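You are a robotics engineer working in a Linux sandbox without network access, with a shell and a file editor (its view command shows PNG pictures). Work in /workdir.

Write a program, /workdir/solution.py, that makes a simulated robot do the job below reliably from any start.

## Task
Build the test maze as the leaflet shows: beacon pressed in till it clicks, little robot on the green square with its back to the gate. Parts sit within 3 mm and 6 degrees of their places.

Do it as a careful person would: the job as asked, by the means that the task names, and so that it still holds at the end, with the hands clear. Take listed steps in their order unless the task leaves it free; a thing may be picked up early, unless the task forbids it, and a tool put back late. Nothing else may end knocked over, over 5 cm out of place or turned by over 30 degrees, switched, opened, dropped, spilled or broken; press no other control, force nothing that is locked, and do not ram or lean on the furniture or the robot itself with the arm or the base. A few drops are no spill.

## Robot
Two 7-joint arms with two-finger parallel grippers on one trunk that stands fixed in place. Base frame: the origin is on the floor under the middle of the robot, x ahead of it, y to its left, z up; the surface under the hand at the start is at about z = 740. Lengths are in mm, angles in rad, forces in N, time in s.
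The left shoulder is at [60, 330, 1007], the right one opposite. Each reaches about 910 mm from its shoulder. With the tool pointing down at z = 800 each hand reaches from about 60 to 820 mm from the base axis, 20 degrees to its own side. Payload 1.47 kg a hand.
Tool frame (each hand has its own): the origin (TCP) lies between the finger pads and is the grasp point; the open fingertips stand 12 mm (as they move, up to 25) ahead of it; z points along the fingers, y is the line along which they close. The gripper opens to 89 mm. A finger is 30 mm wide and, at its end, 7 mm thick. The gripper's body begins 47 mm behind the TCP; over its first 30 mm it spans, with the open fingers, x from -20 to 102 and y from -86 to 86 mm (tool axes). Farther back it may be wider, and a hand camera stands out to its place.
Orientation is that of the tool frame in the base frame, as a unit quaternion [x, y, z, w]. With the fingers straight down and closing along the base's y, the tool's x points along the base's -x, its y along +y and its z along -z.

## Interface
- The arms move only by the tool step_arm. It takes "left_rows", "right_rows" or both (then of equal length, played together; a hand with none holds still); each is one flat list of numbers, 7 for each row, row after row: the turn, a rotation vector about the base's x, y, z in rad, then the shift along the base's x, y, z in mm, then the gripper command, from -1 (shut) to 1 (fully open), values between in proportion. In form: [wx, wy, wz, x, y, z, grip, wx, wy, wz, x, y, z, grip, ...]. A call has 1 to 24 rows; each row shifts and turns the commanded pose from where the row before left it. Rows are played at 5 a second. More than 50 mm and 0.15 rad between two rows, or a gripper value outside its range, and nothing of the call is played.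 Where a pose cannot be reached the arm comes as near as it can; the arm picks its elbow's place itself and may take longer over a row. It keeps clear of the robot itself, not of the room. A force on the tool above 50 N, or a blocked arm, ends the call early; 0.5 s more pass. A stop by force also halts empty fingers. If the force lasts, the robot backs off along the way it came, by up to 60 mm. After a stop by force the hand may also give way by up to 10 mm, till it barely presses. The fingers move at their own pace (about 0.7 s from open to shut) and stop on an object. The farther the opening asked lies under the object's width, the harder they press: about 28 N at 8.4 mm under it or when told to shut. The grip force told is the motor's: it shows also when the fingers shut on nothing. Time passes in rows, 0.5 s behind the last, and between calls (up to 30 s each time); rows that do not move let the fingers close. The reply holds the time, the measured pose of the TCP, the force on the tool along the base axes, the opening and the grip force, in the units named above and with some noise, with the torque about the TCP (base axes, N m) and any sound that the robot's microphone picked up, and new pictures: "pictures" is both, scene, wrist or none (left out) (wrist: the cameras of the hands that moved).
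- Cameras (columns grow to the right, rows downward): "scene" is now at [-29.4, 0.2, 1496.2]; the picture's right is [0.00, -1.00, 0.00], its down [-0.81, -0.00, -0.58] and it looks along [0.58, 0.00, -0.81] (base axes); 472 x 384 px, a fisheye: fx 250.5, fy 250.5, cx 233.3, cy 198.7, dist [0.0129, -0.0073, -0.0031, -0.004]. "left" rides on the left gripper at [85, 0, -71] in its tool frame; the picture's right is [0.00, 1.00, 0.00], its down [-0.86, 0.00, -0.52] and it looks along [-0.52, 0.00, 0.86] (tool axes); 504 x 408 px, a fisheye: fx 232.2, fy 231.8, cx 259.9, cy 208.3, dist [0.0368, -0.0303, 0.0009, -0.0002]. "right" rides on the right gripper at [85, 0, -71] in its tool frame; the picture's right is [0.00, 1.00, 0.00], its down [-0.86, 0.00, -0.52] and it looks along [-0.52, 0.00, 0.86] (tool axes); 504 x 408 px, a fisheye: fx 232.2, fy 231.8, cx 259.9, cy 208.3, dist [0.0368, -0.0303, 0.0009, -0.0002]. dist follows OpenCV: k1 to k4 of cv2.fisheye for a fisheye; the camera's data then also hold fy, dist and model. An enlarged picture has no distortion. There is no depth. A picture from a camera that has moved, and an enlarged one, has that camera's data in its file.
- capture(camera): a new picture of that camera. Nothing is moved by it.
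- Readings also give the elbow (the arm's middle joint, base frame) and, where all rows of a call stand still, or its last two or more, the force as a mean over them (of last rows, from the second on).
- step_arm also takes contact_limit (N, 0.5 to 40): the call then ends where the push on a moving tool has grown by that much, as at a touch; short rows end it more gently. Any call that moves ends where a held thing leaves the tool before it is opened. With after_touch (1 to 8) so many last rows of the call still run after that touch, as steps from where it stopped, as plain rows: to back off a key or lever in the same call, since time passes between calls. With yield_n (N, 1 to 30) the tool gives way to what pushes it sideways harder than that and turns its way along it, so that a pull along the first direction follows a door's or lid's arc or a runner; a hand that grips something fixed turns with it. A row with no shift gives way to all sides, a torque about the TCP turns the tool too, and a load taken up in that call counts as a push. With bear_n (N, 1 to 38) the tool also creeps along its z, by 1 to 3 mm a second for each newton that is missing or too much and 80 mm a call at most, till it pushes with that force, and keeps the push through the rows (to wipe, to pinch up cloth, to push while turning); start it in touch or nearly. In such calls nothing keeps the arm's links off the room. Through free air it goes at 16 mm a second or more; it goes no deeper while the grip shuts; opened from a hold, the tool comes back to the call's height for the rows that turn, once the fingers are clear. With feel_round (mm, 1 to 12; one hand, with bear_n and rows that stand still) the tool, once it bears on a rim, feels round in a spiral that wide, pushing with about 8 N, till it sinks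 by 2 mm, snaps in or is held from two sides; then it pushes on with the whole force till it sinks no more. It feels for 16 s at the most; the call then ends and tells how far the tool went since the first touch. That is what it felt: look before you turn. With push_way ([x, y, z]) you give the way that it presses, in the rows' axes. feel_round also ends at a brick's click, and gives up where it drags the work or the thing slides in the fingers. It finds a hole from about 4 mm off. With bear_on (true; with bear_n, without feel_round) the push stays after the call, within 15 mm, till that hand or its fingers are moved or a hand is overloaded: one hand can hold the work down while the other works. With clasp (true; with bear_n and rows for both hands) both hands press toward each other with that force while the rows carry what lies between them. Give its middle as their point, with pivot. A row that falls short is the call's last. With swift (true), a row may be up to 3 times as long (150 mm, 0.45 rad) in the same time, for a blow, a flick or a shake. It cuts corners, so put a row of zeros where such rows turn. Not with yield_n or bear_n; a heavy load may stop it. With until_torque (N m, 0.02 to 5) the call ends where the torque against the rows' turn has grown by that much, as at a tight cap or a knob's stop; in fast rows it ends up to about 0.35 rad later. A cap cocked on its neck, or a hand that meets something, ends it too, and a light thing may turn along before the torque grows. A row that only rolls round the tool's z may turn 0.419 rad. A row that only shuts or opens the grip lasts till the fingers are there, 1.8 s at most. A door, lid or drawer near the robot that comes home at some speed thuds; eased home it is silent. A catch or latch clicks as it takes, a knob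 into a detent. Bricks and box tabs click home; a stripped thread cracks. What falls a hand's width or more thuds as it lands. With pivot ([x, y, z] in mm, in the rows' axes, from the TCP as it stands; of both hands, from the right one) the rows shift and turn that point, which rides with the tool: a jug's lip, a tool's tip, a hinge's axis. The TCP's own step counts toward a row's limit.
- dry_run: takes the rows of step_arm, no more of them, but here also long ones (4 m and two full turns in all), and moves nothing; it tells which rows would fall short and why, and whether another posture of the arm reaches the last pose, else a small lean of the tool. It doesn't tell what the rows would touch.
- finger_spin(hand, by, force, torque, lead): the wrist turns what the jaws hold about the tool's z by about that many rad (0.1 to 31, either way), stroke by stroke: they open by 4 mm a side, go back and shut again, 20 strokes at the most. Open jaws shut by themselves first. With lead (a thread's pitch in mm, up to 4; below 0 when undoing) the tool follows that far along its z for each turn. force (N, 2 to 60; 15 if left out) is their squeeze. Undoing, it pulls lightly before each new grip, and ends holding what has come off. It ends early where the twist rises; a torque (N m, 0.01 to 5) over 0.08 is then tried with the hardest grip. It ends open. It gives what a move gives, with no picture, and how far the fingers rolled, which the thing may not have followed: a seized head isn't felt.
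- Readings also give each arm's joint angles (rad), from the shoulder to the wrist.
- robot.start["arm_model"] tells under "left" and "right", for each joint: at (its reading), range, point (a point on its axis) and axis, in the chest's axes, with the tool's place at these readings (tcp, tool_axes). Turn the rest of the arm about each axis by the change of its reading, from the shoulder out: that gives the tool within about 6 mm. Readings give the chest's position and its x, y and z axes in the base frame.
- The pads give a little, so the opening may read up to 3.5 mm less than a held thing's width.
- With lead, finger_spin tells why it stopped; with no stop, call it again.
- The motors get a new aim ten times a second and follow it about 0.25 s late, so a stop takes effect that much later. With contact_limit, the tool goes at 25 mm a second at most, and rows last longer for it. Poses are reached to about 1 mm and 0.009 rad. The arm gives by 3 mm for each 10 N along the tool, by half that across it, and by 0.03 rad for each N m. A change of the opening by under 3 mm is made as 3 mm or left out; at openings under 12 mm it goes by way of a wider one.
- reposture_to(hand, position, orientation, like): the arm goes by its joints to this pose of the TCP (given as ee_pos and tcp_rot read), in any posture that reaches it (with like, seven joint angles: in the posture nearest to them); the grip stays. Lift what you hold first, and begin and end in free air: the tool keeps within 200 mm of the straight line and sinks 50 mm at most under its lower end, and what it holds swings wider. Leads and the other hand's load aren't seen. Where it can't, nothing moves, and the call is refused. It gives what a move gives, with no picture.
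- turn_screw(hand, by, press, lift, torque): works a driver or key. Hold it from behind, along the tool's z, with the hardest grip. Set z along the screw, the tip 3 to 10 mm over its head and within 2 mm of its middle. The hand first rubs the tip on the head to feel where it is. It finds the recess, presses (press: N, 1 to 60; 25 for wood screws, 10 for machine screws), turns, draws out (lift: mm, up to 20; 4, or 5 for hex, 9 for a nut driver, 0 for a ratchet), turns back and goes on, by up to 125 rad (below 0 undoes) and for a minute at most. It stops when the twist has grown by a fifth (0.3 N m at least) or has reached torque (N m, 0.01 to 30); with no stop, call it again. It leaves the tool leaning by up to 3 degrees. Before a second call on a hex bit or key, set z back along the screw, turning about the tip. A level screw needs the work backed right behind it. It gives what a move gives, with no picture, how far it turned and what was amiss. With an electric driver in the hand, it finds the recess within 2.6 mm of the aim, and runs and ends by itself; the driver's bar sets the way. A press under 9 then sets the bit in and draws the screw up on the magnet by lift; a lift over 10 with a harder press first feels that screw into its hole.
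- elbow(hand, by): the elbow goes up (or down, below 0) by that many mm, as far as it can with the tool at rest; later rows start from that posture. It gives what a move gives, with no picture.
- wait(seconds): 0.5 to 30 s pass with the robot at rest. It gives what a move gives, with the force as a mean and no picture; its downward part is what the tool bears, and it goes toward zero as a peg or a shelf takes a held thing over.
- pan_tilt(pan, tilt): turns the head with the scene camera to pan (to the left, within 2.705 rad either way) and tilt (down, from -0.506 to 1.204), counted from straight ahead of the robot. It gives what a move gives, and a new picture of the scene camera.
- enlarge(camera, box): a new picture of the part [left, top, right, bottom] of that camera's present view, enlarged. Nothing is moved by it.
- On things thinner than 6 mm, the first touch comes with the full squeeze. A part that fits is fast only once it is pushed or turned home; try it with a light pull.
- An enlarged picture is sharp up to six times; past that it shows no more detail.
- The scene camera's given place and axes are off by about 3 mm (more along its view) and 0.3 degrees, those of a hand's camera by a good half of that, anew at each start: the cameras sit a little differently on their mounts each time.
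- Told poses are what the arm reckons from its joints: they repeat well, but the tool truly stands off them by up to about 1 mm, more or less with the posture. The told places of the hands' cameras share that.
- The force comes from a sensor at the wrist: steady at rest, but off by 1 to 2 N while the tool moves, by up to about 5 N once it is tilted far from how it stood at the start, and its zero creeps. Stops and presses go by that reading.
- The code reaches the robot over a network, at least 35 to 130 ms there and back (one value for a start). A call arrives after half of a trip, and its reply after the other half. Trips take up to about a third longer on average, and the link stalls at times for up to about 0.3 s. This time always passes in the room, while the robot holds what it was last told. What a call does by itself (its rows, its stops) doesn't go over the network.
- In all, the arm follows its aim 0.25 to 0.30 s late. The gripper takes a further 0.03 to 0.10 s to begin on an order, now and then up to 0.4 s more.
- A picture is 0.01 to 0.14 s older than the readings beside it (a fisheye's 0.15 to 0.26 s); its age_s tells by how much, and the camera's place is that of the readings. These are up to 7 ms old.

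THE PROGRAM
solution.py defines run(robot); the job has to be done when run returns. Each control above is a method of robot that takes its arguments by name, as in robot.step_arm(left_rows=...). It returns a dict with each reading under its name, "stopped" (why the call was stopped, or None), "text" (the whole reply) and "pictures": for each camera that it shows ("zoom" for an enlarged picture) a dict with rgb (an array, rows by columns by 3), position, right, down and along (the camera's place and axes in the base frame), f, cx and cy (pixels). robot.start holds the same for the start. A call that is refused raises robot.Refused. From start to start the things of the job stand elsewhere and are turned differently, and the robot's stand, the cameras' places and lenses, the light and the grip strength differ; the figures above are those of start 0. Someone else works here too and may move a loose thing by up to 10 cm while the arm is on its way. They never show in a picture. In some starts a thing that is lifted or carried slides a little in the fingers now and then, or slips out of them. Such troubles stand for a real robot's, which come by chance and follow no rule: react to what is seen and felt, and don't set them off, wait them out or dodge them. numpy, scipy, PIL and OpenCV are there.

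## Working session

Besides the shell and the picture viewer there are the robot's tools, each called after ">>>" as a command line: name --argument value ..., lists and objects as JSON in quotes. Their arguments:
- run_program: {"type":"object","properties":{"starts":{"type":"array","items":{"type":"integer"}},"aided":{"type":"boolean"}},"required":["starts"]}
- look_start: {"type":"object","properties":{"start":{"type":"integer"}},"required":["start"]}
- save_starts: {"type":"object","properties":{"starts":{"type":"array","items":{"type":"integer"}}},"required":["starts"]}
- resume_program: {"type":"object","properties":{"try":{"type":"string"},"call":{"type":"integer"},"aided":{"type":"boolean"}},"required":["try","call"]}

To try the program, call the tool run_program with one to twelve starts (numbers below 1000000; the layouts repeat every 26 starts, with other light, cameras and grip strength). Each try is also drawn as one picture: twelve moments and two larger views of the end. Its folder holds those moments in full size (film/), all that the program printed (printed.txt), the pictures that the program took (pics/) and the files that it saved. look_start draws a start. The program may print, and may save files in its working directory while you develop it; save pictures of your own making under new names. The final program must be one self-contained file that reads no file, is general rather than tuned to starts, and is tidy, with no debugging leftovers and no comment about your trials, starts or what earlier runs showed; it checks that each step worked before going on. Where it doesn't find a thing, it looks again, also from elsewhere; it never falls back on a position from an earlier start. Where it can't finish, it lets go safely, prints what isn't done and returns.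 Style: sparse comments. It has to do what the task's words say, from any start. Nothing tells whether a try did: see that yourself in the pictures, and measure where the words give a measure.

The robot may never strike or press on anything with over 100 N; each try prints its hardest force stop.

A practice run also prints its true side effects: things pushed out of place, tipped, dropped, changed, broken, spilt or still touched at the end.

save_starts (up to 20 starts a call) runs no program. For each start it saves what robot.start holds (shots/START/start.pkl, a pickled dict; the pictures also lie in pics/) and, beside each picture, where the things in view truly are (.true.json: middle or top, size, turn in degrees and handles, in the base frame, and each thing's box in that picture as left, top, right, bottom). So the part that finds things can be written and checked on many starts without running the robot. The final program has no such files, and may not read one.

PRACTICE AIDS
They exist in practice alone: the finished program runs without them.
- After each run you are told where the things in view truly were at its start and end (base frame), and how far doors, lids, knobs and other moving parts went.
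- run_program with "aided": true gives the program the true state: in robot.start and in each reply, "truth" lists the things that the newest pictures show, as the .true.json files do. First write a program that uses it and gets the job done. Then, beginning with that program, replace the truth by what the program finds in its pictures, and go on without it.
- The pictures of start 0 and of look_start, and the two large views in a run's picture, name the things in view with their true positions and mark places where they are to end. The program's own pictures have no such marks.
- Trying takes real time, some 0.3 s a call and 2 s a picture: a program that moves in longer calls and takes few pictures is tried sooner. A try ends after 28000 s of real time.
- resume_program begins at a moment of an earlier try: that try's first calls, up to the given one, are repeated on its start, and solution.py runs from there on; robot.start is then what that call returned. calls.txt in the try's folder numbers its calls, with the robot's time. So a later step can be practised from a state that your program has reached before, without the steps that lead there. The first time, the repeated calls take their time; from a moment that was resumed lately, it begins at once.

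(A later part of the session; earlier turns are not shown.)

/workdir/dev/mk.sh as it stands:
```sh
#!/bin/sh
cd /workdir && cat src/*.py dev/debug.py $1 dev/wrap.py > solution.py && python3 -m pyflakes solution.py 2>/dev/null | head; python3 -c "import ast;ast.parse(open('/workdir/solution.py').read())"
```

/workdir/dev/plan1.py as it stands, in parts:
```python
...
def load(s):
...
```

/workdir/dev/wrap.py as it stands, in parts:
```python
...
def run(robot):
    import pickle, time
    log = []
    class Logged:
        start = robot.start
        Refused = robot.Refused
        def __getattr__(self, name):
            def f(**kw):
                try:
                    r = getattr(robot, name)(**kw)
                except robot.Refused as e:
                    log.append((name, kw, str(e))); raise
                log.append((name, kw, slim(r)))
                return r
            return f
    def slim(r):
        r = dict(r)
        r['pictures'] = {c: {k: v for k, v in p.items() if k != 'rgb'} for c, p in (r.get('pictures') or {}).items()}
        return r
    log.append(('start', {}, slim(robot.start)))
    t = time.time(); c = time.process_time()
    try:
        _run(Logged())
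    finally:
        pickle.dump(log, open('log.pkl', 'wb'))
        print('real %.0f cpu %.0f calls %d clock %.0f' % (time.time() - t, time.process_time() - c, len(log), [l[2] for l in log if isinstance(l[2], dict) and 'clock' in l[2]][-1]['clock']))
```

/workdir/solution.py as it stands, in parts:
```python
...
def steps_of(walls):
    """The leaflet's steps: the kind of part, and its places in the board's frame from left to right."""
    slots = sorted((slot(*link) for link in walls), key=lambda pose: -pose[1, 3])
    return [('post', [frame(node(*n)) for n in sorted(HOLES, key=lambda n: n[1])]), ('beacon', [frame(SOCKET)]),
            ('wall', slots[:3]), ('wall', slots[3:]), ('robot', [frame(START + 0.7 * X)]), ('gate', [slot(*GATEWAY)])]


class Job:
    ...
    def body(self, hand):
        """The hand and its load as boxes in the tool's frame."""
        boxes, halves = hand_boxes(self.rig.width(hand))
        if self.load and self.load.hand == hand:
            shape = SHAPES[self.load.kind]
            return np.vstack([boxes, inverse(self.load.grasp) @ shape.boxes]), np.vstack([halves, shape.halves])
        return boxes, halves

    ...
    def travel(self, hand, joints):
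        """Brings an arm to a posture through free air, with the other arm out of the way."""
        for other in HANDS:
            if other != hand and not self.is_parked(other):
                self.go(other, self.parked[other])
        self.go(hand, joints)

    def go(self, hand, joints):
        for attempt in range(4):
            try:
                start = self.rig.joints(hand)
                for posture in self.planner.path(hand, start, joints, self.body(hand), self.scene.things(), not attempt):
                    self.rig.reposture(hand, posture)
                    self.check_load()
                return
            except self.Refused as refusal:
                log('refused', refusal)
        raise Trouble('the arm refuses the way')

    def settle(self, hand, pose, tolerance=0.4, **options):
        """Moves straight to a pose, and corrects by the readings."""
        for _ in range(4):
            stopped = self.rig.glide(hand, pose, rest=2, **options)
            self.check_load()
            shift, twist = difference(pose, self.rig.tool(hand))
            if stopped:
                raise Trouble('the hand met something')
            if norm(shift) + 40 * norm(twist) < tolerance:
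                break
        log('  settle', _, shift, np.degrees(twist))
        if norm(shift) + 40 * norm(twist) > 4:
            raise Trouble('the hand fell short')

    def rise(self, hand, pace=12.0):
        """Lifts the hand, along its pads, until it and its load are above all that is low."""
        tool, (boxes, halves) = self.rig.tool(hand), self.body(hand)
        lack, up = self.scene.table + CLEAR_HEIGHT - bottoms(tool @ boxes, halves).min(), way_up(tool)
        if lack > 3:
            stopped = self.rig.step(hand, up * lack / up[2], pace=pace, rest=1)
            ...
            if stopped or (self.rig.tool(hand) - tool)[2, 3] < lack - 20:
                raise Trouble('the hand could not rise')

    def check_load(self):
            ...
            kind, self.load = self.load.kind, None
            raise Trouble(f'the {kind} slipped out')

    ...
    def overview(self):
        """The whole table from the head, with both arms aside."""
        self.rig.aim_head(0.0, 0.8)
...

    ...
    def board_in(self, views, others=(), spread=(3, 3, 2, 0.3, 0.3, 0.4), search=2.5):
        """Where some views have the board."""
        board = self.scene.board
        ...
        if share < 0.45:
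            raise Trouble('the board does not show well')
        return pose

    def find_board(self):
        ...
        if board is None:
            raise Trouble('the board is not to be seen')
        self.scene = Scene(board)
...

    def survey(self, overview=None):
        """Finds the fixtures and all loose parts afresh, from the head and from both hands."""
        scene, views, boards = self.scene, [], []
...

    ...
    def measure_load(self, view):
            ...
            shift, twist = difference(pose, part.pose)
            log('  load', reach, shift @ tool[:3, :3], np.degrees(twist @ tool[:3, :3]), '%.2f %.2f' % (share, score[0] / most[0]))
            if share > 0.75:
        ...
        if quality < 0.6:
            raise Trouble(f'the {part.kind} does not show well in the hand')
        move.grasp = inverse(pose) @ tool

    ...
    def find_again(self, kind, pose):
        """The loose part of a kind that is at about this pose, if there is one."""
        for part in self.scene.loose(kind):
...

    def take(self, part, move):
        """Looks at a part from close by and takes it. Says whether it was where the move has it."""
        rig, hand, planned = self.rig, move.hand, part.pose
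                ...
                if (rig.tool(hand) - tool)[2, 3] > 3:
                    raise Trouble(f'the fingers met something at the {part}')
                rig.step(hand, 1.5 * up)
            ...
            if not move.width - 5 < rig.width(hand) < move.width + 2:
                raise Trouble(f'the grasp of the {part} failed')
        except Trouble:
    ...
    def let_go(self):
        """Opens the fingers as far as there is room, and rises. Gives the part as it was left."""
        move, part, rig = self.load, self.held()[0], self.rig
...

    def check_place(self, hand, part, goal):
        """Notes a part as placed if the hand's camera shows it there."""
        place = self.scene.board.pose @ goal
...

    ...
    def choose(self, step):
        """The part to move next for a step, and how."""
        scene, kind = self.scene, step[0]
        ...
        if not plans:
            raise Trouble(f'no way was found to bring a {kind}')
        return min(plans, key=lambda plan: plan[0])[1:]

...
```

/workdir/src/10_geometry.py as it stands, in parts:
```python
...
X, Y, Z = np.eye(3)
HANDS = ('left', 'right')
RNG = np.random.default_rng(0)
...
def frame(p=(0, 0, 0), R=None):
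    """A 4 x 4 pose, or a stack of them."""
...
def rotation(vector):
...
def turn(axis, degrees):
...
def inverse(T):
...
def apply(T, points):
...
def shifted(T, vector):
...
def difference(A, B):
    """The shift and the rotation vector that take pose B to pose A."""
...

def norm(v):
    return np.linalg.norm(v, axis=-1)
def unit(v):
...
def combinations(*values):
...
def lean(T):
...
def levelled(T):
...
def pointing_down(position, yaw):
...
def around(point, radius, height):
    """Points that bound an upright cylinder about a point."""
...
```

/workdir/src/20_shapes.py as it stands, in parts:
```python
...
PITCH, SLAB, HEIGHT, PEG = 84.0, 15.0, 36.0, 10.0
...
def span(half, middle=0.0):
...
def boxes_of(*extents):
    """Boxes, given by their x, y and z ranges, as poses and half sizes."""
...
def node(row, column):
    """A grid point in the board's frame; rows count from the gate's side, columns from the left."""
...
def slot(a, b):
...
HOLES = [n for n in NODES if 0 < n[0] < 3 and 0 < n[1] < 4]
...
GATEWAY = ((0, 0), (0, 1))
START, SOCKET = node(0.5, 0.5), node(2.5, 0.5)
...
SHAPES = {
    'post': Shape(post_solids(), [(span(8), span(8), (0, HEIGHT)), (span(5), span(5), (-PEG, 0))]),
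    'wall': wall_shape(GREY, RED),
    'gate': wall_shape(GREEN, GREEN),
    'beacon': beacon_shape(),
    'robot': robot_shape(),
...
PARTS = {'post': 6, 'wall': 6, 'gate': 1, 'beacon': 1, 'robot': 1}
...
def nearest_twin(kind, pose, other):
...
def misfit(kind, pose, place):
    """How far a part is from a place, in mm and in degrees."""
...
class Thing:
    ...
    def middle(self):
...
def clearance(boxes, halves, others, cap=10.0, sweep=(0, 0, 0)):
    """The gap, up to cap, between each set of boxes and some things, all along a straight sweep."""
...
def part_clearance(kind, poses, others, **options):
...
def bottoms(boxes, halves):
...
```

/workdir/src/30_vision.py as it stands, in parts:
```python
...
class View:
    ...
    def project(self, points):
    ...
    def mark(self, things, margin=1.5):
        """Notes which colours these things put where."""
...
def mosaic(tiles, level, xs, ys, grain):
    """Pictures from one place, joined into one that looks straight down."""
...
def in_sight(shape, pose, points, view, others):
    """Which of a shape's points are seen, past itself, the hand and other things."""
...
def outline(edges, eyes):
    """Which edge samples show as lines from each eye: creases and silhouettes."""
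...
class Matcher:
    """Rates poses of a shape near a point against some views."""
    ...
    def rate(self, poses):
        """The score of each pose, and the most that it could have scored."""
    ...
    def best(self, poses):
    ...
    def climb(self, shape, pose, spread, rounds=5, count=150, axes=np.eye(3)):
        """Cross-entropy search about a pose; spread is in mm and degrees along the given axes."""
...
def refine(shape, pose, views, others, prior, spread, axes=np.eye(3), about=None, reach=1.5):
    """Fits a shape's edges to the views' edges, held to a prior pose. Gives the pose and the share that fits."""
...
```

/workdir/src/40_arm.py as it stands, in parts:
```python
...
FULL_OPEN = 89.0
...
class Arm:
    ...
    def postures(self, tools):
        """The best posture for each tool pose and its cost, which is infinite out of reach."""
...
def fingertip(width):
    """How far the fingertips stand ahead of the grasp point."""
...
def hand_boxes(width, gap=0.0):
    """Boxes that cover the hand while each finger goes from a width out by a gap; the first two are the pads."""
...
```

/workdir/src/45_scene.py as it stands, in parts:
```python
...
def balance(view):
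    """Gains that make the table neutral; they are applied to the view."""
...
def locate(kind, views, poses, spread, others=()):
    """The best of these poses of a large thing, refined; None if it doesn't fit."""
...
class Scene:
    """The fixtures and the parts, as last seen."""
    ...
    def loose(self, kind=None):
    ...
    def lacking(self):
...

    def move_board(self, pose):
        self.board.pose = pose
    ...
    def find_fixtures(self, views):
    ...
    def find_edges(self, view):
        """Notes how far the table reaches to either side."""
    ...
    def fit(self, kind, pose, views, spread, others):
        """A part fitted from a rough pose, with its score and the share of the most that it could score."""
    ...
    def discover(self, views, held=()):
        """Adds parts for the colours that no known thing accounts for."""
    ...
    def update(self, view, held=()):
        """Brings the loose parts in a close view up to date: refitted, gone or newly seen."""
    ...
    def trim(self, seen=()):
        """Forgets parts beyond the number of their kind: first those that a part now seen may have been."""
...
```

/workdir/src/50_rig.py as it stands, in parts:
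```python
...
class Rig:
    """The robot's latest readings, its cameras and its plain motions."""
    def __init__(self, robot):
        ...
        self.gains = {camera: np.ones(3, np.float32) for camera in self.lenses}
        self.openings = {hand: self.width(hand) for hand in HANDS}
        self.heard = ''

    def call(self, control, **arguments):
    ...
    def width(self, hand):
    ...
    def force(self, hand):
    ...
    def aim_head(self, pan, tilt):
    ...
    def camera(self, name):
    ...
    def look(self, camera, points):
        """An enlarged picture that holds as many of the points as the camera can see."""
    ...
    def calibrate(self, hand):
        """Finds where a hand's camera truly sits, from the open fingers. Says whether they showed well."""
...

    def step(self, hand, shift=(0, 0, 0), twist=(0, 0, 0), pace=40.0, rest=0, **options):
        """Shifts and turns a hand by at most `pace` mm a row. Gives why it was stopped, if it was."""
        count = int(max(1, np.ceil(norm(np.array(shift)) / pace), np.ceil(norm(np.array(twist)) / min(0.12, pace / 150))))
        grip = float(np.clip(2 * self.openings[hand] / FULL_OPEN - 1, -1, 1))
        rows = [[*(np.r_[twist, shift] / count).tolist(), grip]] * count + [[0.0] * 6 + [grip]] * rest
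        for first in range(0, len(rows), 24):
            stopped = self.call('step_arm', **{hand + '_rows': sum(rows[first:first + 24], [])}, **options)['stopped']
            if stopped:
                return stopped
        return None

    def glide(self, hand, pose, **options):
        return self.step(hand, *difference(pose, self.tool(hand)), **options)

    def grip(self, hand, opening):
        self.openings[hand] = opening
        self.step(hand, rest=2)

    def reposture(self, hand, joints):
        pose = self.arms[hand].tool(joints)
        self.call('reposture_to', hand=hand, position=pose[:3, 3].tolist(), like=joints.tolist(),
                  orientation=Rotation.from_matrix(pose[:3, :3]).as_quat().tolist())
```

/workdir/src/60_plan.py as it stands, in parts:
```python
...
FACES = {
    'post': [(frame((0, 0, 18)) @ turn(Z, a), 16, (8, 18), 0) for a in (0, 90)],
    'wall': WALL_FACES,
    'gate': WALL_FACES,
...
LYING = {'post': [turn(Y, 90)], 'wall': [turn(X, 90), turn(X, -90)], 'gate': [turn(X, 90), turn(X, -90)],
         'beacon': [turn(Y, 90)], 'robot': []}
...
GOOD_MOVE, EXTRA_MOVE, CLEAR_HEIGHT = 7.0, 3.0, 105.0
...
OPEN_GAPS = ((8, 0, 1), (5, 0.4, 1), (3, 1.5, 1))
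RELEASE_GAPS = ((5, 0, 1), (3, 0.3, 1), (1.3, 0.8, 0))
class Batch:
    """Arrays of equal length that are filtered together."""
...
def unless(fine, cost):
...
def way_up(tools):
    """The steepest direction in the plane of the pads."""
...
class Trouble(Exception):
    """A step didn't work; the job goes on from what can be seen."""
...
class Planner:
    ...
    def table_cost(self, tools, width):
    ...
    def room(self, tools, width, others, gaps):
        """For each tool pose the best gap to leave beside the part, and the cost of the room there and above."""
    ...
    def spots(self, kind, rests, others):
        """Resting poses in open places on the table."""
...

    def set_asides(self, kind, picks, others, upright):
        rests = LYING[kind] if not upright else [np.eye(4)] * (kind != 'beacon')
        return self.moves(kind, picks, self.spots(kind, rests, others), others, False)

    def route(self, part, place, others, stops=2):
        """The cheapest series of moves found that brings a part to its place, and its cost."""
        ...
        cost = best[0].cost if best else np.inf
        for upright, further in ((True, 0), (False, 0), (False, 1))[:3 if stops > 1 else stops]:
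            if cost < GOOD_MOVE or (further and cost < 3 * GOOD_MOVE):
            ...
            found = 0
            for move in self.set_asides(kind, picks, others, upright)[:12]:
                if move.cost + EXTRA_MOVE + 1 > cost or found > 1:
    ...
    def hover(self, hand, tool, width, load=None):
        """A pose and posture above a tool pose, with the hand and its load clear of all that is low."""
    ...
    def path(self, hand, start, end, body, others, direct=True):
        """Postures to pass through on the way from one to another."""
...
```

```bash
cd /workdir && git init -q . 2>/dev/null; cat > .gitignore <<'E'
runs
shots
pics
start0
*.pkl
__pycache__
E
git add -A >/dev/null; git -c user.name=a -c user.email=a@b commit -qm "before executor rewrite"; python3 - <<'E'
import re
p='/workdir/src/50_rig.py'
s=open(p).read()
s=s.replace("""        self.openings = {hand: self.width(hand) for hand in HANDS}
""","""        self.openings = {hand: self.width(hand) for hand in HANDS}
        self.aims = {hand: self.tool(hand) for hand in HANDS}
""")
a=s.index("    def step(self, hand")
s=s[:a]+'''    def step(self, hand, shift=(0, 0, 0), twist=(0, 0, 0), pace=40.0, rest=0, **options):
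        """Shifts and turns a hand by at most `pace` mm a row. Gives why it was stopped, if it was."""
        move = np.r_[twist, shift]
        count = int(max(1, np.ceil(norm(move[3:]) / pace), np.ceil(norm(move[:3]) / min(0.12, pace / 150))))
        grip = float(np.clip(2 * self.openings[hand] / FULL_OPEN - 1, -1, 1))
        rows = np.array([[*move / count, grip]] * count + [[0] * 6 + [grip]] * rest)
        for some in np.split(rows, range(24, len(rows), 24)):
            stopped = self.call('step_arm', **{hand + '_rows': some.ravel().tolist()}, **options)['stopped']
            aim, done = self.aims[hand], some.sum(0)
            aim, tool = frame(aim[:3, 3] + done[3:6], rotation(done[:3]) @ aim[:3, :3]), self.tool(hand)
            if stopped and 'line' in stopped:
                aim = shifted(aim, unit(move[3:]) * (unit(move[3:]) @ (tool - aim)[:3, 3]))
            lost = apart(aim, tool) > 4
            self.aims[hand] = tool if lost or 'measured' in (stopped or '') else aim
            if stopped or lost:
                return stopped
        return None

    def glide(self, hand, pose, **options):
        return self.step(hand, *difference(pose, self.aims[hand]), **options)

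    def grip(self, hand, opening):
        self.openings[hand] = min(opening, FULL_OPEN)
        self.step(hand, rest=2)

    def open(self, hand):
        if self.width(hand) < FULL_OPEN - 1.5:
            self.grip(hand, FULL_OPEN)

    def reposture(self, hand, joints):
        pose = self.arms[hand].tool(joints)
        stopped = self.call('reposture_to', hand=hand, position=pose[:3, 3].tolist(), like=joints.tolist(),
                            orientation=Rotation.from_matrix(pose[:3, :3]).as_quat().tolist())['stopped']
        self.aims[hand] = self.tool(hand) if stopped else pose
        return stopped
'''
open(p,'w').write(s)
p='/workdir/src/10_geometry.py'
s=open(p).read()
s=s.replace('''def norm(v):''','''def apart(A, B):
    """About how far, in mm, two poses put a thing of a part's size apart."""
    shift, twist = difference(A, B)
    return norm(shift) + 40 * norm(twist)


def norm(v):''')
open(p,'w').write(s)
p='/workdir/src/60_plan.py'
s=open(p).read()
s=s.replace("""    'post': [(frame((0, 0, 18)) @ turn(Z, a), 16, (8, 18), 0) for a in (0, 90)],""","""    'post': [(frame((0, 0, 18)) @ turn(Z, a), 16, (8, 18), 0) for a in (0, 90)]
    + [(frame((0, 0, 13)) @ turn(X, 90), 46, (3.5, 3.5), 1.5)],""")
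s=s.replace('''    def set_asides(self, kind, picks, others, upright):
        rests = LYING[kind] if not upright else [np.eye(4)] * (kind != 'beacon')
        return self.moves(kind, picks, self.spots(kind, rests, others), others, False)
''','''    def set_asides(self, kind, picks, others, rests):
        return self.moves(kind, picks, self.spots(kind, rests, others), others, False)

    def unloading(self, load, pose, others):
        """A move that sets a held part down in the open: at rest if it can, else as it hangs."""
        picks = Batch(grasp=load.grasp[None], width=np.array([load.width]), family=np.zeros(1, int), cost=np.zeros(1),
                      ease=unless(np.array([HANDS]) == load.hand, 0))
        for rests in (STANDING[load.kind] + LYING[load.kind], [frame(R=pose[:3, :3])]):
            for move in self.set_asides(load.kind, picks, others, rests):
                return move
        raise Trouble(f'there is no place for the {load.kind}')
''')
s=s.replace('''        for upright, further in ((True, 0), (False, 0), (False, 1))[:3 if stops > 1 else stops]:''','''        for rests, further in ((STANDING, 0), (LYING, 0), (LYING, 1))[:3 if stops > 1 else stops]:''')
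s=s.replace("self.set_asides(kind, picks, others, upright)[:12]","self.set_asides(kind, picks, others, rests[kind])[:12]")
s=s.replace("TRUNK = ","STANDING = {kind: [np.eye(4)] * (kind != 'beacon') for kind in PARTS}\nTRUNK = ",1)
open(p,'w').write(s)
E
cat > src/70_job.py <<'E'
# ---------------------------------------------------------------- the job

WALLS = [((0, 1), (1, 1)), ((2, 0), (2, 1)), ((2, 1), (2, 2)), ((1, 2), (2, 2)), ((1, 2), (1, 3)), ((2, 3), (2, 4))]
# How far each part goes down into the board or between its posts, and the push that it may take.
ENTRY = {'post': PEG, 'beacon': PEG, 'wall': HEIGHT, 'gate': HEIGHT, 'robot': 0.0}
PUSH = {'post': 14, 'beacon': 32, 'wall': 9, 'gate': 9, 'robot': 3}
MOST_MOVES, MOST_TROUBLES = 90, 25


def steps_of(walls):
    """The leaflet's steps: the kind of part, and its places in the board's frame from left to right."""
    slots = sorted((slot(*link) for link in walls), key=lambda pose: -pose[1, 3])
    return [('post', [frame(node(*n)) for n in sorted(HOLES, key=lambda n: n[1])]), ('beacon', [frame(SOCKET)]),
            ('wall', slots[:3]), ('wall', slots[3:]), ('robot', [frame(START + 0.7 * X)]), ('gate', [slot(*GATEWAY)])]


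class Job:
    def __init__(self, robot):
        self.rig, self.Refused = Rig(robot), robot.Refused
        self.parked = {hand: arm.postures(pointing_down((230, 480 * arm.side, 1120), 90 * arm.side)[None])[0][0]
                       for hand, arm in self.rig.arms.items()}
        self.scene = self.planner = self.load = self.lost_at = None
        self.calibrated, self.clicked = set(), False
        self.steps = steps_of(WALLS)

    # ------------------------------------------------------------ moving

    def body(self, hand):
        """The hand and its load as boxes in the tool's frame."""
        boxes, halves = hand_boxes(self.rig.width(hand))
        if self.load and self.load.hand == hand:
            shape = SHAPES[self.load.kind]
            return np.vstack([boxes, inverse(self.load.grasp) @ shape.boxes]), np.vstack([halves, shape.halves])
        return boxes, halves

    def is_parked(self, hand):
        return apart(self.rig.tool(hand), self.rig.arms[hand].tool(self.parked[hand])) < 20

    def travel(self, hand, joints):
        """Brings an arm to a posture through free air, with the other arm out of the way."""
        for other in HANDS:
            if other != hand:
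                self.park(other)
        self.go(hand, joints)

    def park(self, hand):
        if not self.is_parked(hand):
            self.go(hand, self.parked[hand])

    def go(self, hand, joints):
        self.rise(hand)
        for attempt in range(4):
            try:
                start = self.rig.joints(hand)
                for posture in self.planner.path(hand, start, joints, self.body(hand), self.scene.things(), not attempt):
                    stopped = self.rig.reposture(hand, posture)
                    self.check_load()
                    if stopped:
                        raise Trouble('the arm was stopped on its way')
                return
            except self.Refused as refusal:
                log('refused', refusal)
        raise Trouble('the arm refuses the way')

    def settle(self, hand, pose, **options):
        """Moves straight to a pose."""
        for _ in range(3):
            stopped = self.rig.glide(hand, pose, rest=1, **options)
            self.check_load()
            if stopped:
                raise Trouble('the hand met something')
            if apart(pose, self.rig.aims[hand]) < 0.1:
                return
        raise Trouble('the hand fell short')

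    def descend(self, hand, pose, limit=8.0, pace=5.0):
        """Goes over a pose and down to it along the pads, until a touch. Gives how far it stays short."""
        rig, up = self.rig, way_up(pose)
        over = shifted(pose, up * max((rig.aims[hand] - pose)[2, 3], 0) / up[2])
        if apart(over, rig.aims[hand]) > 0.3:
            self.settle(hand, over, pace=10)
        for _ in range(3):
            before = rig.aims[hand]
            stopped = rig.glide(hand, pose, pace=pace, rest=1, contact_limit=limit)
            self.check_load()
            short = (rig.aims[hand] - pose)[2, 3]
            if not stopped or short < 4 or apart(before, rig.aims[hand]) < 1.5:
                break
        log('  descend', bool(stopped), (rig.tool(hand) - pose)[:3, 3])
        return short

    def rise(self, hand, pace=12.0):
        """Lifts the hand, along its pads, until it and its load are above all that is low."""
        tool, (boxes, halves) = self.rig.tool(hand), self.body(hand)
        lack, up = self.scene.table + CLEAR_HEIGHT - bottoms(tool @ boxes, halves).min(), way_up(tool)
        if lack > 10:
            stopped = self.rig.step(hand, up * lack / up[2], pace=pace, rest=1)
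            self.check_load()
            if stopped or (self.rig.tool(hand) - tool)[2, 3] < lack - 20:
                raise Trouble('the hand could not rise')

    def check_load(self):
        if self.load and self.rig.width(self.load.hand) < self.load.width - 5:
            kind, self.lost_at, self.load = self.load.kind, self.held()[0].middle, None
            raise Trouble(f'the {kind} slipped out')

    # ------------------------------------------------------------ looking

    def tiled(self, camera, xs, ys, level):
        tiles = [self.rig.look(camera, combinations(x, y, (level - 10, level + 30)))
                 for x in zip(xs, xs[1:]) for y in zip(ys, ys[1:])]
        return mosaic(tiles, level, (xs[0], xs[-1]), (min(ys), max(ys)), 0.85)

    def overview(self):
        """The whole table from the head, with both arms aside."""
        self.rig.aim_head(0.0, 0.8)
        view = self.tiled('scene', (270, 560, 960), np.linspace(-640, 640, 5), 750)
        self.rig.gains['scene'] *= balance(view)
        return view

    def hold_camera(self, hand, eye):
        """Brings a hand's camera to about this place, looking down and outward."""
        options = combinations((0, -30, -60, -100, -150), (0, -40), (0, 15, 22, 30, 38))
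        tools = turn(Y, -options[:, 2]) @ pointing_down((0, 0, 0), 90 * self.rig.arms[hand].side)
        tools[:, :3, 3] = eye + options[:, :2] @ [X, Z] - (tools @ self.rig.mounts[hand])[:, :3, 3]
        joints, cost = self.planner.reach(hand, tools, self.scene.things())
        if not np.isfinite(cost).any():
            raise Trouble('a view is out of reach')
        self.travel(hand, joints[(cost + options @ (-1 / 100, -1 / 170, 1 / 35)).argmin()])
        self.rig.grip(hand, FULL_OPEN)

    def overlook(self, hand, eye, xs):
        """One side of the table from a hand's camera."""
        self.hold_camera(hand, eye)
        if hand not in self.calibrated and self.rig.calibrate(hand):
            self.calibrated.add(hand)
        view = self.tiled(hand, xs, self.rig.arms[hand].side * np.array((-60, 160, 380, 620)), self.scene.table + 10)
        view.mark(self.scene.fixtures + view.hand)
        self.rig.gains[hand] *= balance(view)
        view.known[:] = 0
        return view

    def board_in(self, views, search=2.5):
        """Where some views have the board."""
        board, others = self.scene.board, self.scene.parts + self.held()
        matcher = Matcher(views[:1], board.middle, board.shape.radius, 1.0).choose(board.shape, 400, board.pose, others)
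        steps = np.linspace(-2 * search, 2 * search, 13)
        pose = matcher.best(shifted(board.pose, combinations(steps, steps, [0])))[0]
        sight = unit(board.middle - views[0].eye)
        axes = np.array([unit(np.cross(sight, X)), np.cross(sight, unit(np.cross(sight, X))), sight]).T
        pose = matcher.climb(board.shape, pose, (search / 3, search / 3, search, 0, 0, 0.2), 5, 120, axes)
        pose, share = refine(board.shape, pose, views, others, pose, (3, 3, 3, 0.3, 0.3, 0.4))
        log('  board', (pose - board.pose)[:3, 3], np.degrees(difference(pose, board.pose)[1]), '%.2f' % share)
        return pose if share > 0.45 else None

    def find_board(self):
        for hand in HANDS:
            self.rig.reposture(hand, self.parked[hand])
        view = self.overview()
        grid = combinations(range(470, 780, 7), range(-231, 232, 7), [740 + SLAB], range(-12, 13, 3))
        board = locate('board', [view], frame(grid[:, :3]) @ turn(Z, grid[:, 3]), (3, 3, 0.1, 0.02, 0.02, 1))
        if board is None:
            raise Trouble('the board is not to be seen')
        self.scene = Scene(board)
        self.scene.find_edges(view)
        self.scene.find_fixtures([view])
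        self.planner = Planner(self.rig.arms, self.scene, self.parked)
        return view

    def survey(self, overview=None):
        """Finds the fixtures and all loose parts afresh, from the head and from both hands."""
        scene, views = self.scene, []
        x, y, _ = scene.board.pose[:3, 3]
        elsewhere = RNG.uniform(-1, 1, 3) * (50, 90, 30) * (overview is None)
        for hand in HANDS:
            side = y / 2 + 160 * self.rig.arms[hand].side
            for eye, xs in (((x + 100, side, 440), (400, 680, 960)), ((440, side, 400), (260, 600))):
                views.append(self.overlook(hand, eye + elsewhere + scene.table * Z, xs))
        if overview is None:
            self.park(HANDS[-1])
            overview = self.overview()
        views = [overview] + views
        boards = [self.board_in([view], 8) for view in views]
        sure = [board for board in boards[1::2] if board is not None]
        if not sure:
            raise Trouble('the board does not show well')
        scene.move_board(levelled(np.mean(sure, 0)))
        scene.table = scene.board.pose[2, 3] - SLAB
        for view, board in zip(views, boards):
            if board is not None:
                view.pose = scene.board.pose @ inverse(board) @ view.pose
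        scene.parts = [part for part in scene.parts if part.goal is not None]
        scene.find_fixtures([views[0], views[1], views[3]])
        scene.discover(views)
        scene.trim()
        keep('survey', views, scene)
        log('survey', scene.board.pose[:3, 3], [(str(p), round(float(lean(p.pose))), round(float(p.quality), 2)) for p in scene.loose()])

    def inspect(self, hand, point, radius):
        view = self.rig.look(hand, around(point, radius, 40))
        self.scene.update(view, self.held())
        keep('inspect', [view], self.scene, self.held())

    def search(self):
        """Looks for parts that are missing: where one was lost, then everywhere."""
        point, self.lost_at = self.lost_at, None
        if point is not None:
            point = np.r_[point[:2], self.scene.table + SLAB]
            hand = HANDS[int(point[1] < 0)]
            self.hold_camera(hand, point + (0, -70 * self.rig.arms[hand].side, 290))
            self.inspect(hand, point, 170)
        if self.scene.lacking():
            self.survey()

    def held(self):
        if not self.load:
            return []
        return [Thing(self.load.kind, self.rig.tool(self.load.hand) @ inverse(self.load.grasp))]

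    def measure_load(self):
        """Corrects the grasp by how the part shows between the fingers. Gives the view."""
        move, part, tool = self.load, self.held()[0], self.rig.tool(self.load.hand)
        view = self.rig.look(move.hand, around(part.middle, part.shape.radius + 8, part.shape.radius + 4))
        view.mark(self.scene.things(), 1.0)
        matcher = Matcher([view], part.middle, part.shape.radius + 20, 0.4)
        fits = []
        for reach in (1.5, 4, 8):
            pose = part.pose
            for spread in (reach, 1):
                matcher.choose(part.shape, 250, pose)
                pose = matcher.climb(part.shape, pose, (spread, 0.3, spread, 0, 2 * spread, 0), 6, 200, tool[:3, :3])
            pose, share = refine(part.shape, pose, [view], [], pose, (1.5, 0.7, 1.5, 0.7, 2, 0.7), tool[:3, :3], reach=1.0)
            score, most = matcher.choose(part.shape, 300, pose).rate(pose[None])
            fits.append((share + score[0] / most[0], pose))
            shift, twist = difference(pose, part.pose)
            log('  load', reach, shift @ tool[:3, :3], np.degrees(twist @ tool[:3, :3]), '%.2f %.2f' % (share, score[0] / most[0]))
            if share > 0.75:
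                break
        quality, pose = max(fits, key=lambda fit: fit[0])
        keep('load', [view], None, [Thing(part.kind, pose)], [part], self.scene)
        if quality < 0.6:
            raise Trouble(f'the {part.kind} does not show well in the hand')
        move.grasp = inverse(pose) @ tool
        return view

    # ------------------------------------------------------------ taking and setting down

    def find_again(self, kind, pose):
        """The loose part of a kind that is at about this pose, if there is one."""
        for part in self.scene.loose(kind):
            off, turned = misfit(kind, part.pose, pose)
            if off < 10 and turned < 9:
                part.pose = nearest_twin(kind, part.pose, pose)
                return part
        self.lost_at = pose[:3, 3]
        return None

    def take(self, part, move):
        """Looks at a part from close by and takes it. Says whether it was where the move has it."""
        rig, hand, planned = self.rig, move.hand, part.pose
        self.travel(hand, self.planner.hover(hand, planned @ move.grasp, FULL_OPEN)[1])
        rig.grip(hand, FULL_OPEN)
        for radius in (120, part.shape.radius + 15):
            self.inspect(hand, part.middle, radius)
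            part = self.find_again(move.kind, planned)
            if part is None:
                return False
            log('  seen', (part.pose - planned)[:3, 3], np.degrees(difference(part.pose, planned)[1]), '%.2f' % part.quality)
            tool, others = part.pose @ move.grasp, self.scene.things(part)
            (gap,), (cost,) = self.planner.room(tool[None], move.width, others, OPEN_GAPS)
            if not np.isfinite(cost + self.planner.table_cost(tool[None], move.width)[0]):
                return False
            if radius > 100:
                self.come_near(hand, tool)
        try:
            rig.grip(hand, move.width + 2 * gap)
            short = self.descend(hand, tool, 5, 4)
            if short > 3:
                raise Trouble(f'the fingers met something at the {part}')
            if short > 0.1:
                rig.step(hand, way_up(tool))
            offset = (inverse(tool) @ rig.tool(hand))[:3, 3]
            rig.grip(hand, max(move.width - 10, 0))
            log('  grip', rig.width(hand), rig.force(hand))
            if not move.width - 4 < rig.width(hand) < move.width + 2:
                raise Trouble(f'the grasp of the {part} failed')
        except Trouble:
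            part.misses.append(tool)
            rig.grip(hand, move.width + 2 * gap)
            raise
        self.scene.parts.remove(part)
        self.load = move
        move.grasp = move.grasp @ frame(offset * (1, 0, 1))
        self.rise(hand, 6)
        return True

    def come_near(self, hand, tool):
        """Lowers the open hand toward a pose as far as it stays well clear of everything."""
        boxes, halves = hand_boxes(FULL_OPEN)
        swept = [np.concatenate(pair) for pair in zip((boxes, halves), boxes_of((span(16), span(45), (-50, 25))))]
        up = way_up(tool)
        poses = shifted(tool, up * np.arange(10, (self.rig.aims[hand] - tool)[2, 3], 5)[:, None] / up[2])
        free = clearance(poses[:, None] @ swept[0], swept[1], self.scene.things(), 10, 110 * up) > 7
        if free.any() and self.descend(hand, poses[free.argmax()]) > 1:
            raise Trouble('the hand met something')

    def aim(self):
        """Holds the load just over its place, by what the hand's camera shows of both. Gives the tool's last pose."""
        move = self.load
        for _ in range(5):
            place = self.scene.board.pose @ move.goal
            wide = self.rig.look(move.hand, around(place[:3, 3] + 15 * Z, 130, 20))
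            board = self.board_in([wide, self.measure_load()])
            if board is None:
                raise Trouble('the board does not show well')
            keep('aim', [wide], None, [Thing('board', board)] + self.held())
            self.scene.move_board(board)
            seated = board @ move.goal @ move.grasp
            if not np.isfinite(self.planner.room(seated[None], move.width, self.scene.things(), RELEASE_GAPS)[1][0]):
                raise Trouble(f'the {move.kind} sits badly in the hand')
            pose = shifted(seated, (ENTRY[move.kind] + 4) * Z)
            near = apart(pose, self.rig.aims[move.hand]) < 3
            log(' aim', (pose - self.rig.aims[move.hand])[:3, 3], np.degrees(difference(pose, self.rig.aims[move.hand])[1]))
            if near:
                self.settle(move.hand, pose)
                return seated
            if (pose - self.rig.aims[move.hand])[2, 3] > 0:
                self.settle(move.hand, pose, pace=5)
            elif self.descend(move.hand, pose) > 1:
                self.rig.step(move.hand, 10 * Z, rest=1)
        raise Trouble(f'the {move.kind} could not be held over its place')

    def insert(self):
        """Lowers the load into its place, and tries anew where it catches."""
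        move, rig = self.load, self.rig
        for attempt in range(4):
            seated, limit = self.aim(), min(PUSH[move.kind] * (1 + attempt / 3), 38)
            rig.heard, depth = '', (rig.aims[move.hand] - seated)[2, 3] + 2 + limit / 3
            if attempt > 1:
                rig.step(move.hand, RNG.uniform(-0.8, 0.8, 3) * (1, 1, 0))
            stopped = rig.step(move.hand, -depth * Z, pace=2, contact_limit=limit)
            self.check_load()
            short = (rig.tool(move.hand) - seated)[2, 3]
            log(' seat', attempt, (rig.tool(move.hand) - seated)[:3, 3], rig.force(move.hand), bool(stopped), 'click' in rig.heard)
            if move.kind == 'beacon':
                self.clicked = 'click' in rig.heard
            if short < 2 or (move.kind == 'beacon' and short < 6):
                return
            rig.step(move.hand, (ENTRY[move.kind] + 4 - short) * Z, pace=4, rest=1)
            self.check_load()
        raise Trouble(f'the {move.kind} does not go in')

    def let_go(self):
        """Opens the fingers as far as there is room, and rises. Gives the part as it was left."""
        move, part, rig = self.load, self.held()[0], self.rig
        (gap,), _ = self.planner.room(rig.tool(move.hand)[None], move.width, self.scene.things(), RELEASE_GAPS)
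        self.load = None
        rig.grip(move.hand, move.width + 2 * max(gap, RELEASE_GAPS[-1][0]))
        log('  release', gap, rig.width(move.hand))
        self.scene.parts.append(part)
        self.rise(move.hand, 8)
        rig.open(move.hand)
        return part

    def check_place(self, hand, part, goal):
        """Notes a part as placed if the hand's camera shows it there."""
        place = self.scene.board.pose @ goal
        wide = self.rig.look(hand, around(place[:3, 3] + 15 * Z, 130, 20))
        close = self.rig.look(hand, around(part.middle, part.shape.radius + 15, part.shape.radius))
        board = self.board_in([wide, close])
        if board is not None:
            self.scene.move_board(board)
        place, others = self.scene.board.pose @ goal, self.scene.things(part)
        close.mark(others + close.hand, 1.0)
        matcher = Matcher([close], part.middle, part.shape.radius + 15, 0.4).choose(part.shape, 250, place, others)
        pose = matcher.climb(part.shape, place, (0.7, 0.7, 1.5, 1, 1, 1))
        part.pose, share = refine(part.shape, pose, [close], others, place, (1, 1, 2, 2, 2, 3), reach=1.0)
        off, turned = misfit(part.kind, part.pose, place)
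        log(' placed', (part.pose - place)[:3, 3], np.degrees(difference(part.pose, place)[1]), '%.2f' % share)
        keep('placed', [close], None, [part], [Thing(part.kind, place)], self.scene)
        if share > 0.5 and off < 2 and turned < 4:
            part.goal, part.pose = goal, place
        else:
            self.scene.update(wide)

    def set_down(self):
        """Lowers the load onto the table."""
        move = self.load
        self.measure_load()
        tool = move.target @ move.grasp
        if self.descend(move.hand, shifted(tool, 6 * Z)) > 1:
            raise Trouble(f'the {move.kind} met something')
        self.measure_load()
        self.descend(move.hand, shifted(move.target @ move.grasp, -4 * Z), 3, 1)

    def put(self):
        move, hand = self.load, self.load.hand
        self.travel(hand, self.planner.hover(hand, move.target @ move.grasp, move.width, move)[1])
        self.rig.step(hand, rest=1)
        if move.goal is None:
            self.set_down()
            self.inspect(hand, self.let_go().middle, 90)
        else:
            self.insert()
            self.check_place(hand, self.let_go(), move.goal)

    def unload(self):
        self.rise(self.load.hand)
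        self.load = self.planner.unloading(self.load, self.held()[0].pose, self.scene.things())
        self.put()

    def press_beacon(self, beacon):
        """Presses on the beacon's top with the shut fingers."""
        top = apply(beacon.pose, 62.2 * Z[None])[0]
        tools = pointing_down(top + fingertip(0) * Z, np.arange(0, 360, 30))
        hand = min(HANDS, key=lambda h: self.planner.reach(h, tools, self.scene.things())[1].min())
        tool = tools[self.planner.reach(hand, tools, self.scene.things())[1].argmin()]
        self.travel(hand, self.planner.hover(hand, tool, 0)[1])
        self.rig.grip(hand, 0)
        self.descend(hand, shifted(tool, 8 * Z))
        self.rig.heard = ''
        self.rig.step(hand, -24 * Z, pace=1.5, contact_limit=38)
        log(' press', (self.rig.tool(hand) - tool)[:3, 3], 'click' in self.rig.heard)
        self.clicked = 'click' in self.rig.heard
        self.rise(hand)

    # ------------------------------------------------------------ the order of work

    def open_places(self, step):
        kind, goals = step
        done = [part.goal for part in self.scene.parts if part.kind == kind and part.goal is not None]
        return [goal for goal in goals if not any(norm((goal - other)[:3, 3]) < 2 for other in done)]

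    def aside(self, part):
        others = self.scene.things(part)
        picks, rests = self.planner.picks(part, others), STANDING[part.kind] + LYING[part.kind]
        return self.planner.set_asides(part.kind, picks, others, rests)[:1]

    def choose(self, step):
        """The part to move next for a step, and how."""
        scene, kind = self.scene, step[0]
        strays = [part for part in scene.loose() if scene.on_board(part)]
        for part in strays:
            moves = self.aside(part) if part.kind != kind else []
            if moves:
                return part, moves
        parts = sorted(scene.loose(kind), key=lambda part: -part.middle[1])
        for group in ([part for part in parts if part in strays], parts):
            plans = []
            for stops, part in itertools.product((0, 2), group):
                others, rank = scene.things(part), parts.index(part)
                places = [scene.board.pose @ goal for goal in self.open_places(step)]
                free = part_clearance(kind, np.array(places), [p for p in scene.loose() if p is not part], sweep=80 * Z) > 2
                places = list(itertools.compress(places, free))
                if places:
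                    moves, cost = self.planner.route(part, places[min(rank, len(places) - 1)], others, stops)
                    if moves:
                        moves[-1].goal = inverse(scene.board.pose) @ moves[-1].target
                        plans.append((cost + 3 * (rank >= len(places)), part, moves))
                        if plans[-1][0] < GOOD_MOVE + stops * EXTRA_MOVE:
                            break
            if plans:
                return min(plans, key=lambda plan: plan[0])[1:]
        for part in sorted(scene.loose(), key=lambda p: min([norm(p.middle - q.middle) for q in parts if q is not p] + [999])):
            if any(0 < norm(part.middle - other.middle) < 110 for other in parts):
                moves = self.aside(part)
                if moves:
                    return part, moves
        raise Trouble(f'no way was found to bring a {kind}')

    def advance(self):
        """Does the next thing that is due. Says whether there was any."""
        if self.load:
            self.unload()
            return True
        step = next((step for step in self.steps if self.open_places(step)), None)
        beacons = [part for part in self.scene.parts if part.kind == 'beacon' and part.goal is not None]
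        if beacons and not self.clicked:
            self.press_beacon(beacons[0])
            self.clicked = True
            return True
        if step is None:
            return False
        if self.scene.lacking() and (self.lost_at is not None or not self.scene.loose(step[0])):
            self.search()
        part, moves = self.choose(step)
        log('MOVE', part, [(m.hand, int(m.width), round(float(m.cost), 1)) for m in moves], self.rig.now['clock'])
        if self.take(part, moves[0]):
            self.lost_at = None
            self.put()
        return True

    def build(self):
        self.survey(self.find_board())
        troubles = 0
        for _ in range(MOST_MOVES):
            try:
                if troubles > MOST_TROUBLES or not self.advance():
                    break
            except Trouble as trouble:
                print(f'{str(trouble).capitalize()}.')
                troubles += 1


def run(robot):
    job = Job(robot)
    job.build()
    for hand in HANDS:
        job.park(hand)
E
python3 - <<'E'
p='/workdir/src/45_scene.py'
s=open(p).read()
s=s.replace('''    def move_board(self, pose):''','''    def on_board(self, part):
        return (abs(apply(inverse(self.board.pose), part.middle[None])[0, :2]) < (1.5 * PITCH + 8, 2 * PITCH + 8)).all()

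    def move_board(self, pose):''')
open(p,'w').write(s)
E
cat > dev/debug.py <<'E'


np.set_printoptions(precision=2, suppress=True, linewidth=200)
KEPT = []
MOST_TROUBLES = 8
def log(*a):
    print(*a)
_look = Rig.look
def _tagged(self, camera, points):
    view = _look(self, camera, points)
    view.tag = (CALLS[0], camera, self.gains[camera].copy(), self.tool(camera) if camera in HANDS else None, self.width(camera) if camera in HANDS else None)
    return view
Rig.look = _tagged
CALLS = [0]
def keep(name, views, scene=None, extra=(), before=(), world=None):
    things = (scene.things() if scene else []) + list(extra)
    flat = lambda ts: [(t.kind, t.pose, t.goal) for t in ts]
    KEPT.append(dict(name=name, views=[(getattr(v, 'tag', None), v.pose, v.focal, v.centre) for v in views], extra=flat(extra), before=flat(before),
                     world=flat((world or scene).things()) if (world or scene) else None, call=CALLS[0]))
    for j, view in enumerate(views):
        im = np.clip(view.image ** 0.7 * 255, 0, 255).astype(np.uint8)[:, :, ::-1].copy()
        for t in things:
            e = t.shape.edges[outline(t.shape.edges, apply(inverse(t.pose), view.eye[None]))[0]]
            e = e[in_sight(t.shape, t.pose, e[:, :3], view, [o for o in things if o is not t])]
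            for u, v in view.project(apply(t.pose, e[:, :3])):
                cv2.circle(im, (int(round(u * 8)), int(round(v * 8))), 6, (0, 255, 0), -1, cv2.LINE_AA, 3)
        cv2.imwrite('k%03d_%s%s.jpg' % (len(KEPT), name, j or ''), im)
    print('   [k%03d %s c%d]' % (len(KEPT), name, CALLS[0]))
E
python3 - <<'E'
p='/workdir/dev/wrap.py'
s=open(p).read()
s=s.replace("""            def f(**kw):
                try:""","""            def f(**kw):
                CALLS[0] = len(log)
                try:""")
s=s.replace("""                log.append((name, kw, slim(r)))
""","""                log.append((name, kw, slim(r)))
                for line in r['text'].split('\\n'):
                    if name != 'enlarge' and not line.startswith(('clock', 'left', 'right', 'chest', 'head')) and 'as was asked' not in line:
                        print('      >>', line[:150])
""")
s=s.replace("""        pickle.dump(log, open('log.pkl', 'wb'))
""","""        pickle.dump(log, open('log.pkl', 'wb'))
        pickle.dump(KEPT, open('kept.pkl', 'wb'))
""")
open(p,'w').write(s)
E
dev/mk.sh
```

```text
bash: git: command not found
bash: git: command not found
```

>>> run_program --starts '[0]'

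```text
start 0: the program ran to its end; ended at 571 s after 377 calls; force stops 0; side effects: maze beacon is still touched; picture: runs/015_start0/film.png
truly, at the start (base frame, mm): maze post middle [413.0, 236.0, 763.0], turned 91.0 degrees; maze post middle [562.0, 420.0, 763.0], turned -31.0 degrees; maze post middle [638.0, 397.0, 763.0], turned -11.0 degrees; maze post middle [707.0, 224.0, 763.0], turned 160.0 degrees; maze post middle [746.0, 238.0, 763.0], turned -23.0 degrees; maze post middle [439.0, 303.0, 763.0], turned 137.0 degrees; maze wall middle [389.0, -220.0, 758.0], turned 60.0 degrees; maze wall middle [698.0, -238.0, 763.0], turned -59.0 degrees; maze wall middle [874.0, -180.0, 758.0], turned 118.0 degrees; maze wall middle [480.0, -211.0, 758.0], turned 35.0 degrees; maze wall middle [376.0, -325.0, 758.0], turned 87.0 degrees; maze wall middle [786.0, -277.0, 758.0], turned -78.0 degrees; green gate middle [464.0, -304.0, 758.0], turned -93.0 degrees; little robot middle [530.0, 497.0, 766.0], turned 47.0 degrees; beacon middle [435.0, 416.0, 752.0], turned -176.0 degrees; post holder middle [600.0, 300.0, 748.0], turned -90.0 degrees
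truly, at the end (base frame, mm): maze post middle [658.0, -84.0, 768.0], turned -180.0 degrees; maze post middle [574.0, 84.0, 768.0], turned 0.0 degrees; maze post middle [658.0, 84.0, 768.0], turned 0.0 degrees; maze post middle [574.0, -84.0, 768.0], turned 90.0 degrees; maze post middle [658.0, 0.0, 768.0], turned 0.0 degrees; maze post middle [574.0, 0.0, 768.0], turned -180.0 degrees; maze wall middle [389.0, -220.0, 758.0], turned 60.0 degrees; maze wall middle [698.0, -238.0, 763.0], turned -59.0 degrees; maze wall middle [874.0, -180.0, 758.0], turned 118.0 degrees; maze wall middle [480.0, -211.0, 758.0], turned 35.0 degrees; maze wall middle [376.0, -325.0, 758.0], turned 87.0 degrees; maze wall middle [786.0, -277.0, 758.0], turned -78.0 degrees; green gate middle [464.0, -304.0, 758.0], turned -93.0 degrees; little robot middle [530.0, 497.0, 766.0], turned 47.0 degrees; beacon middle [230.0, 477.0, 1086.0], turned 1.0 degrees
.73
  board [ 0.08 -0.52 -1.24] [-0.12  0.38  0.04] 0.66
   [k055 survey c327]
survey [615.99   0.4  753.95] [('robot at [529, 498, 765]', 0, 0.72), ('beacon at [478, 434, 751]', 90, 0.66), ('gate at [465, -304, 757]', 0, 0.64), ('wall at [480, -210, 757]', 0, 0.77), ('wall at [699, -237, 763]', 10, 0.8), ('wall at [787, -276, 757]', 0, 0.79), ('wall at [874, -179, 757]', 0, 0.78), ('wall at [376, -326, 757]', 0, 0.72), ('wall at [390, -220, 757]', 0, 0.82)]
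MOVE beacon at [478, 434, 751] [('left', 24, 4.5)] 513.8
   [k056 inspect c331]
  seen [ 2.16 -0.04 -0.26] [ 0.76  0.06 -0.05] 0.67
  descend False [-0.25 -0.11 -0.97]
   [k057 inspect c334]
  seen [ 1.64  0.03 -0.52] [ 0.03 -0.02  0.11] 0.76
MOVE beacon at [480, 434, 750] [('left', 24, 4.2)] 538.4
   [k058 inspect c338]
  seen [ 0.22  0.09 -4.4 ] [-0.2   0.52 -0.02] 0.83
MOVE beacon at [480, 434, 746] [('left', 24, 6.1)] 543.5
   [k059 inspect c341]
  seen [-0.23 -0.22 -0.64] [ 0.39 -0.52 -0.14] 0.83
  descend False [0.26 0.4  0.77]
   [k060 inspect c344]
  seen [-0.4  -0.45  4.32] [ 0.33 -0.52 -0.16] 0.77
  descend False [-0.29  0.39  0.71]
  grip 23.9 [ 0.3  0.4 -0.3]
refused it found no way there; nothing moved
refused it found no way there; nothing moved
refused it found no way there; nothing moved
refused it found no way there; nothing moved
The arm refuses the way.
refused it found no way there; nothing moved
refused it found no way there; nothing moved
refused it found no way there; nothing moved
refused it found no way there; nothing moved
The arm refuses the way.
refused it found no way there; nothing moved
refused it found no way there; nothing moved
refused it found no way there; nothing moved
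refused it found no way there; nothing moved
The arm refuses the way.
refused it found no way there; nothing moved
refused it found no way there; nothing moved
refused it found no way there; nothing moved
refused it found no way there; nothing moved
The arm refuses the way.
refused it found no way there; nothing moved
refused it found no way there; nothing moved
refused it found no way there; nothing moved
refused it found no way there; nothing moved
The arm refuses the way.
refused it found no way there; nothing moved
refused it found no way there; nothing moved
refused it found no way there; nothing moved
refused it found no way there; nothing moved
The arm refuses the way.
refused it found no way there; nothing moved
refused it found no way there; nothing moved
real 499 cpu 137 calls 378 clock 571
```

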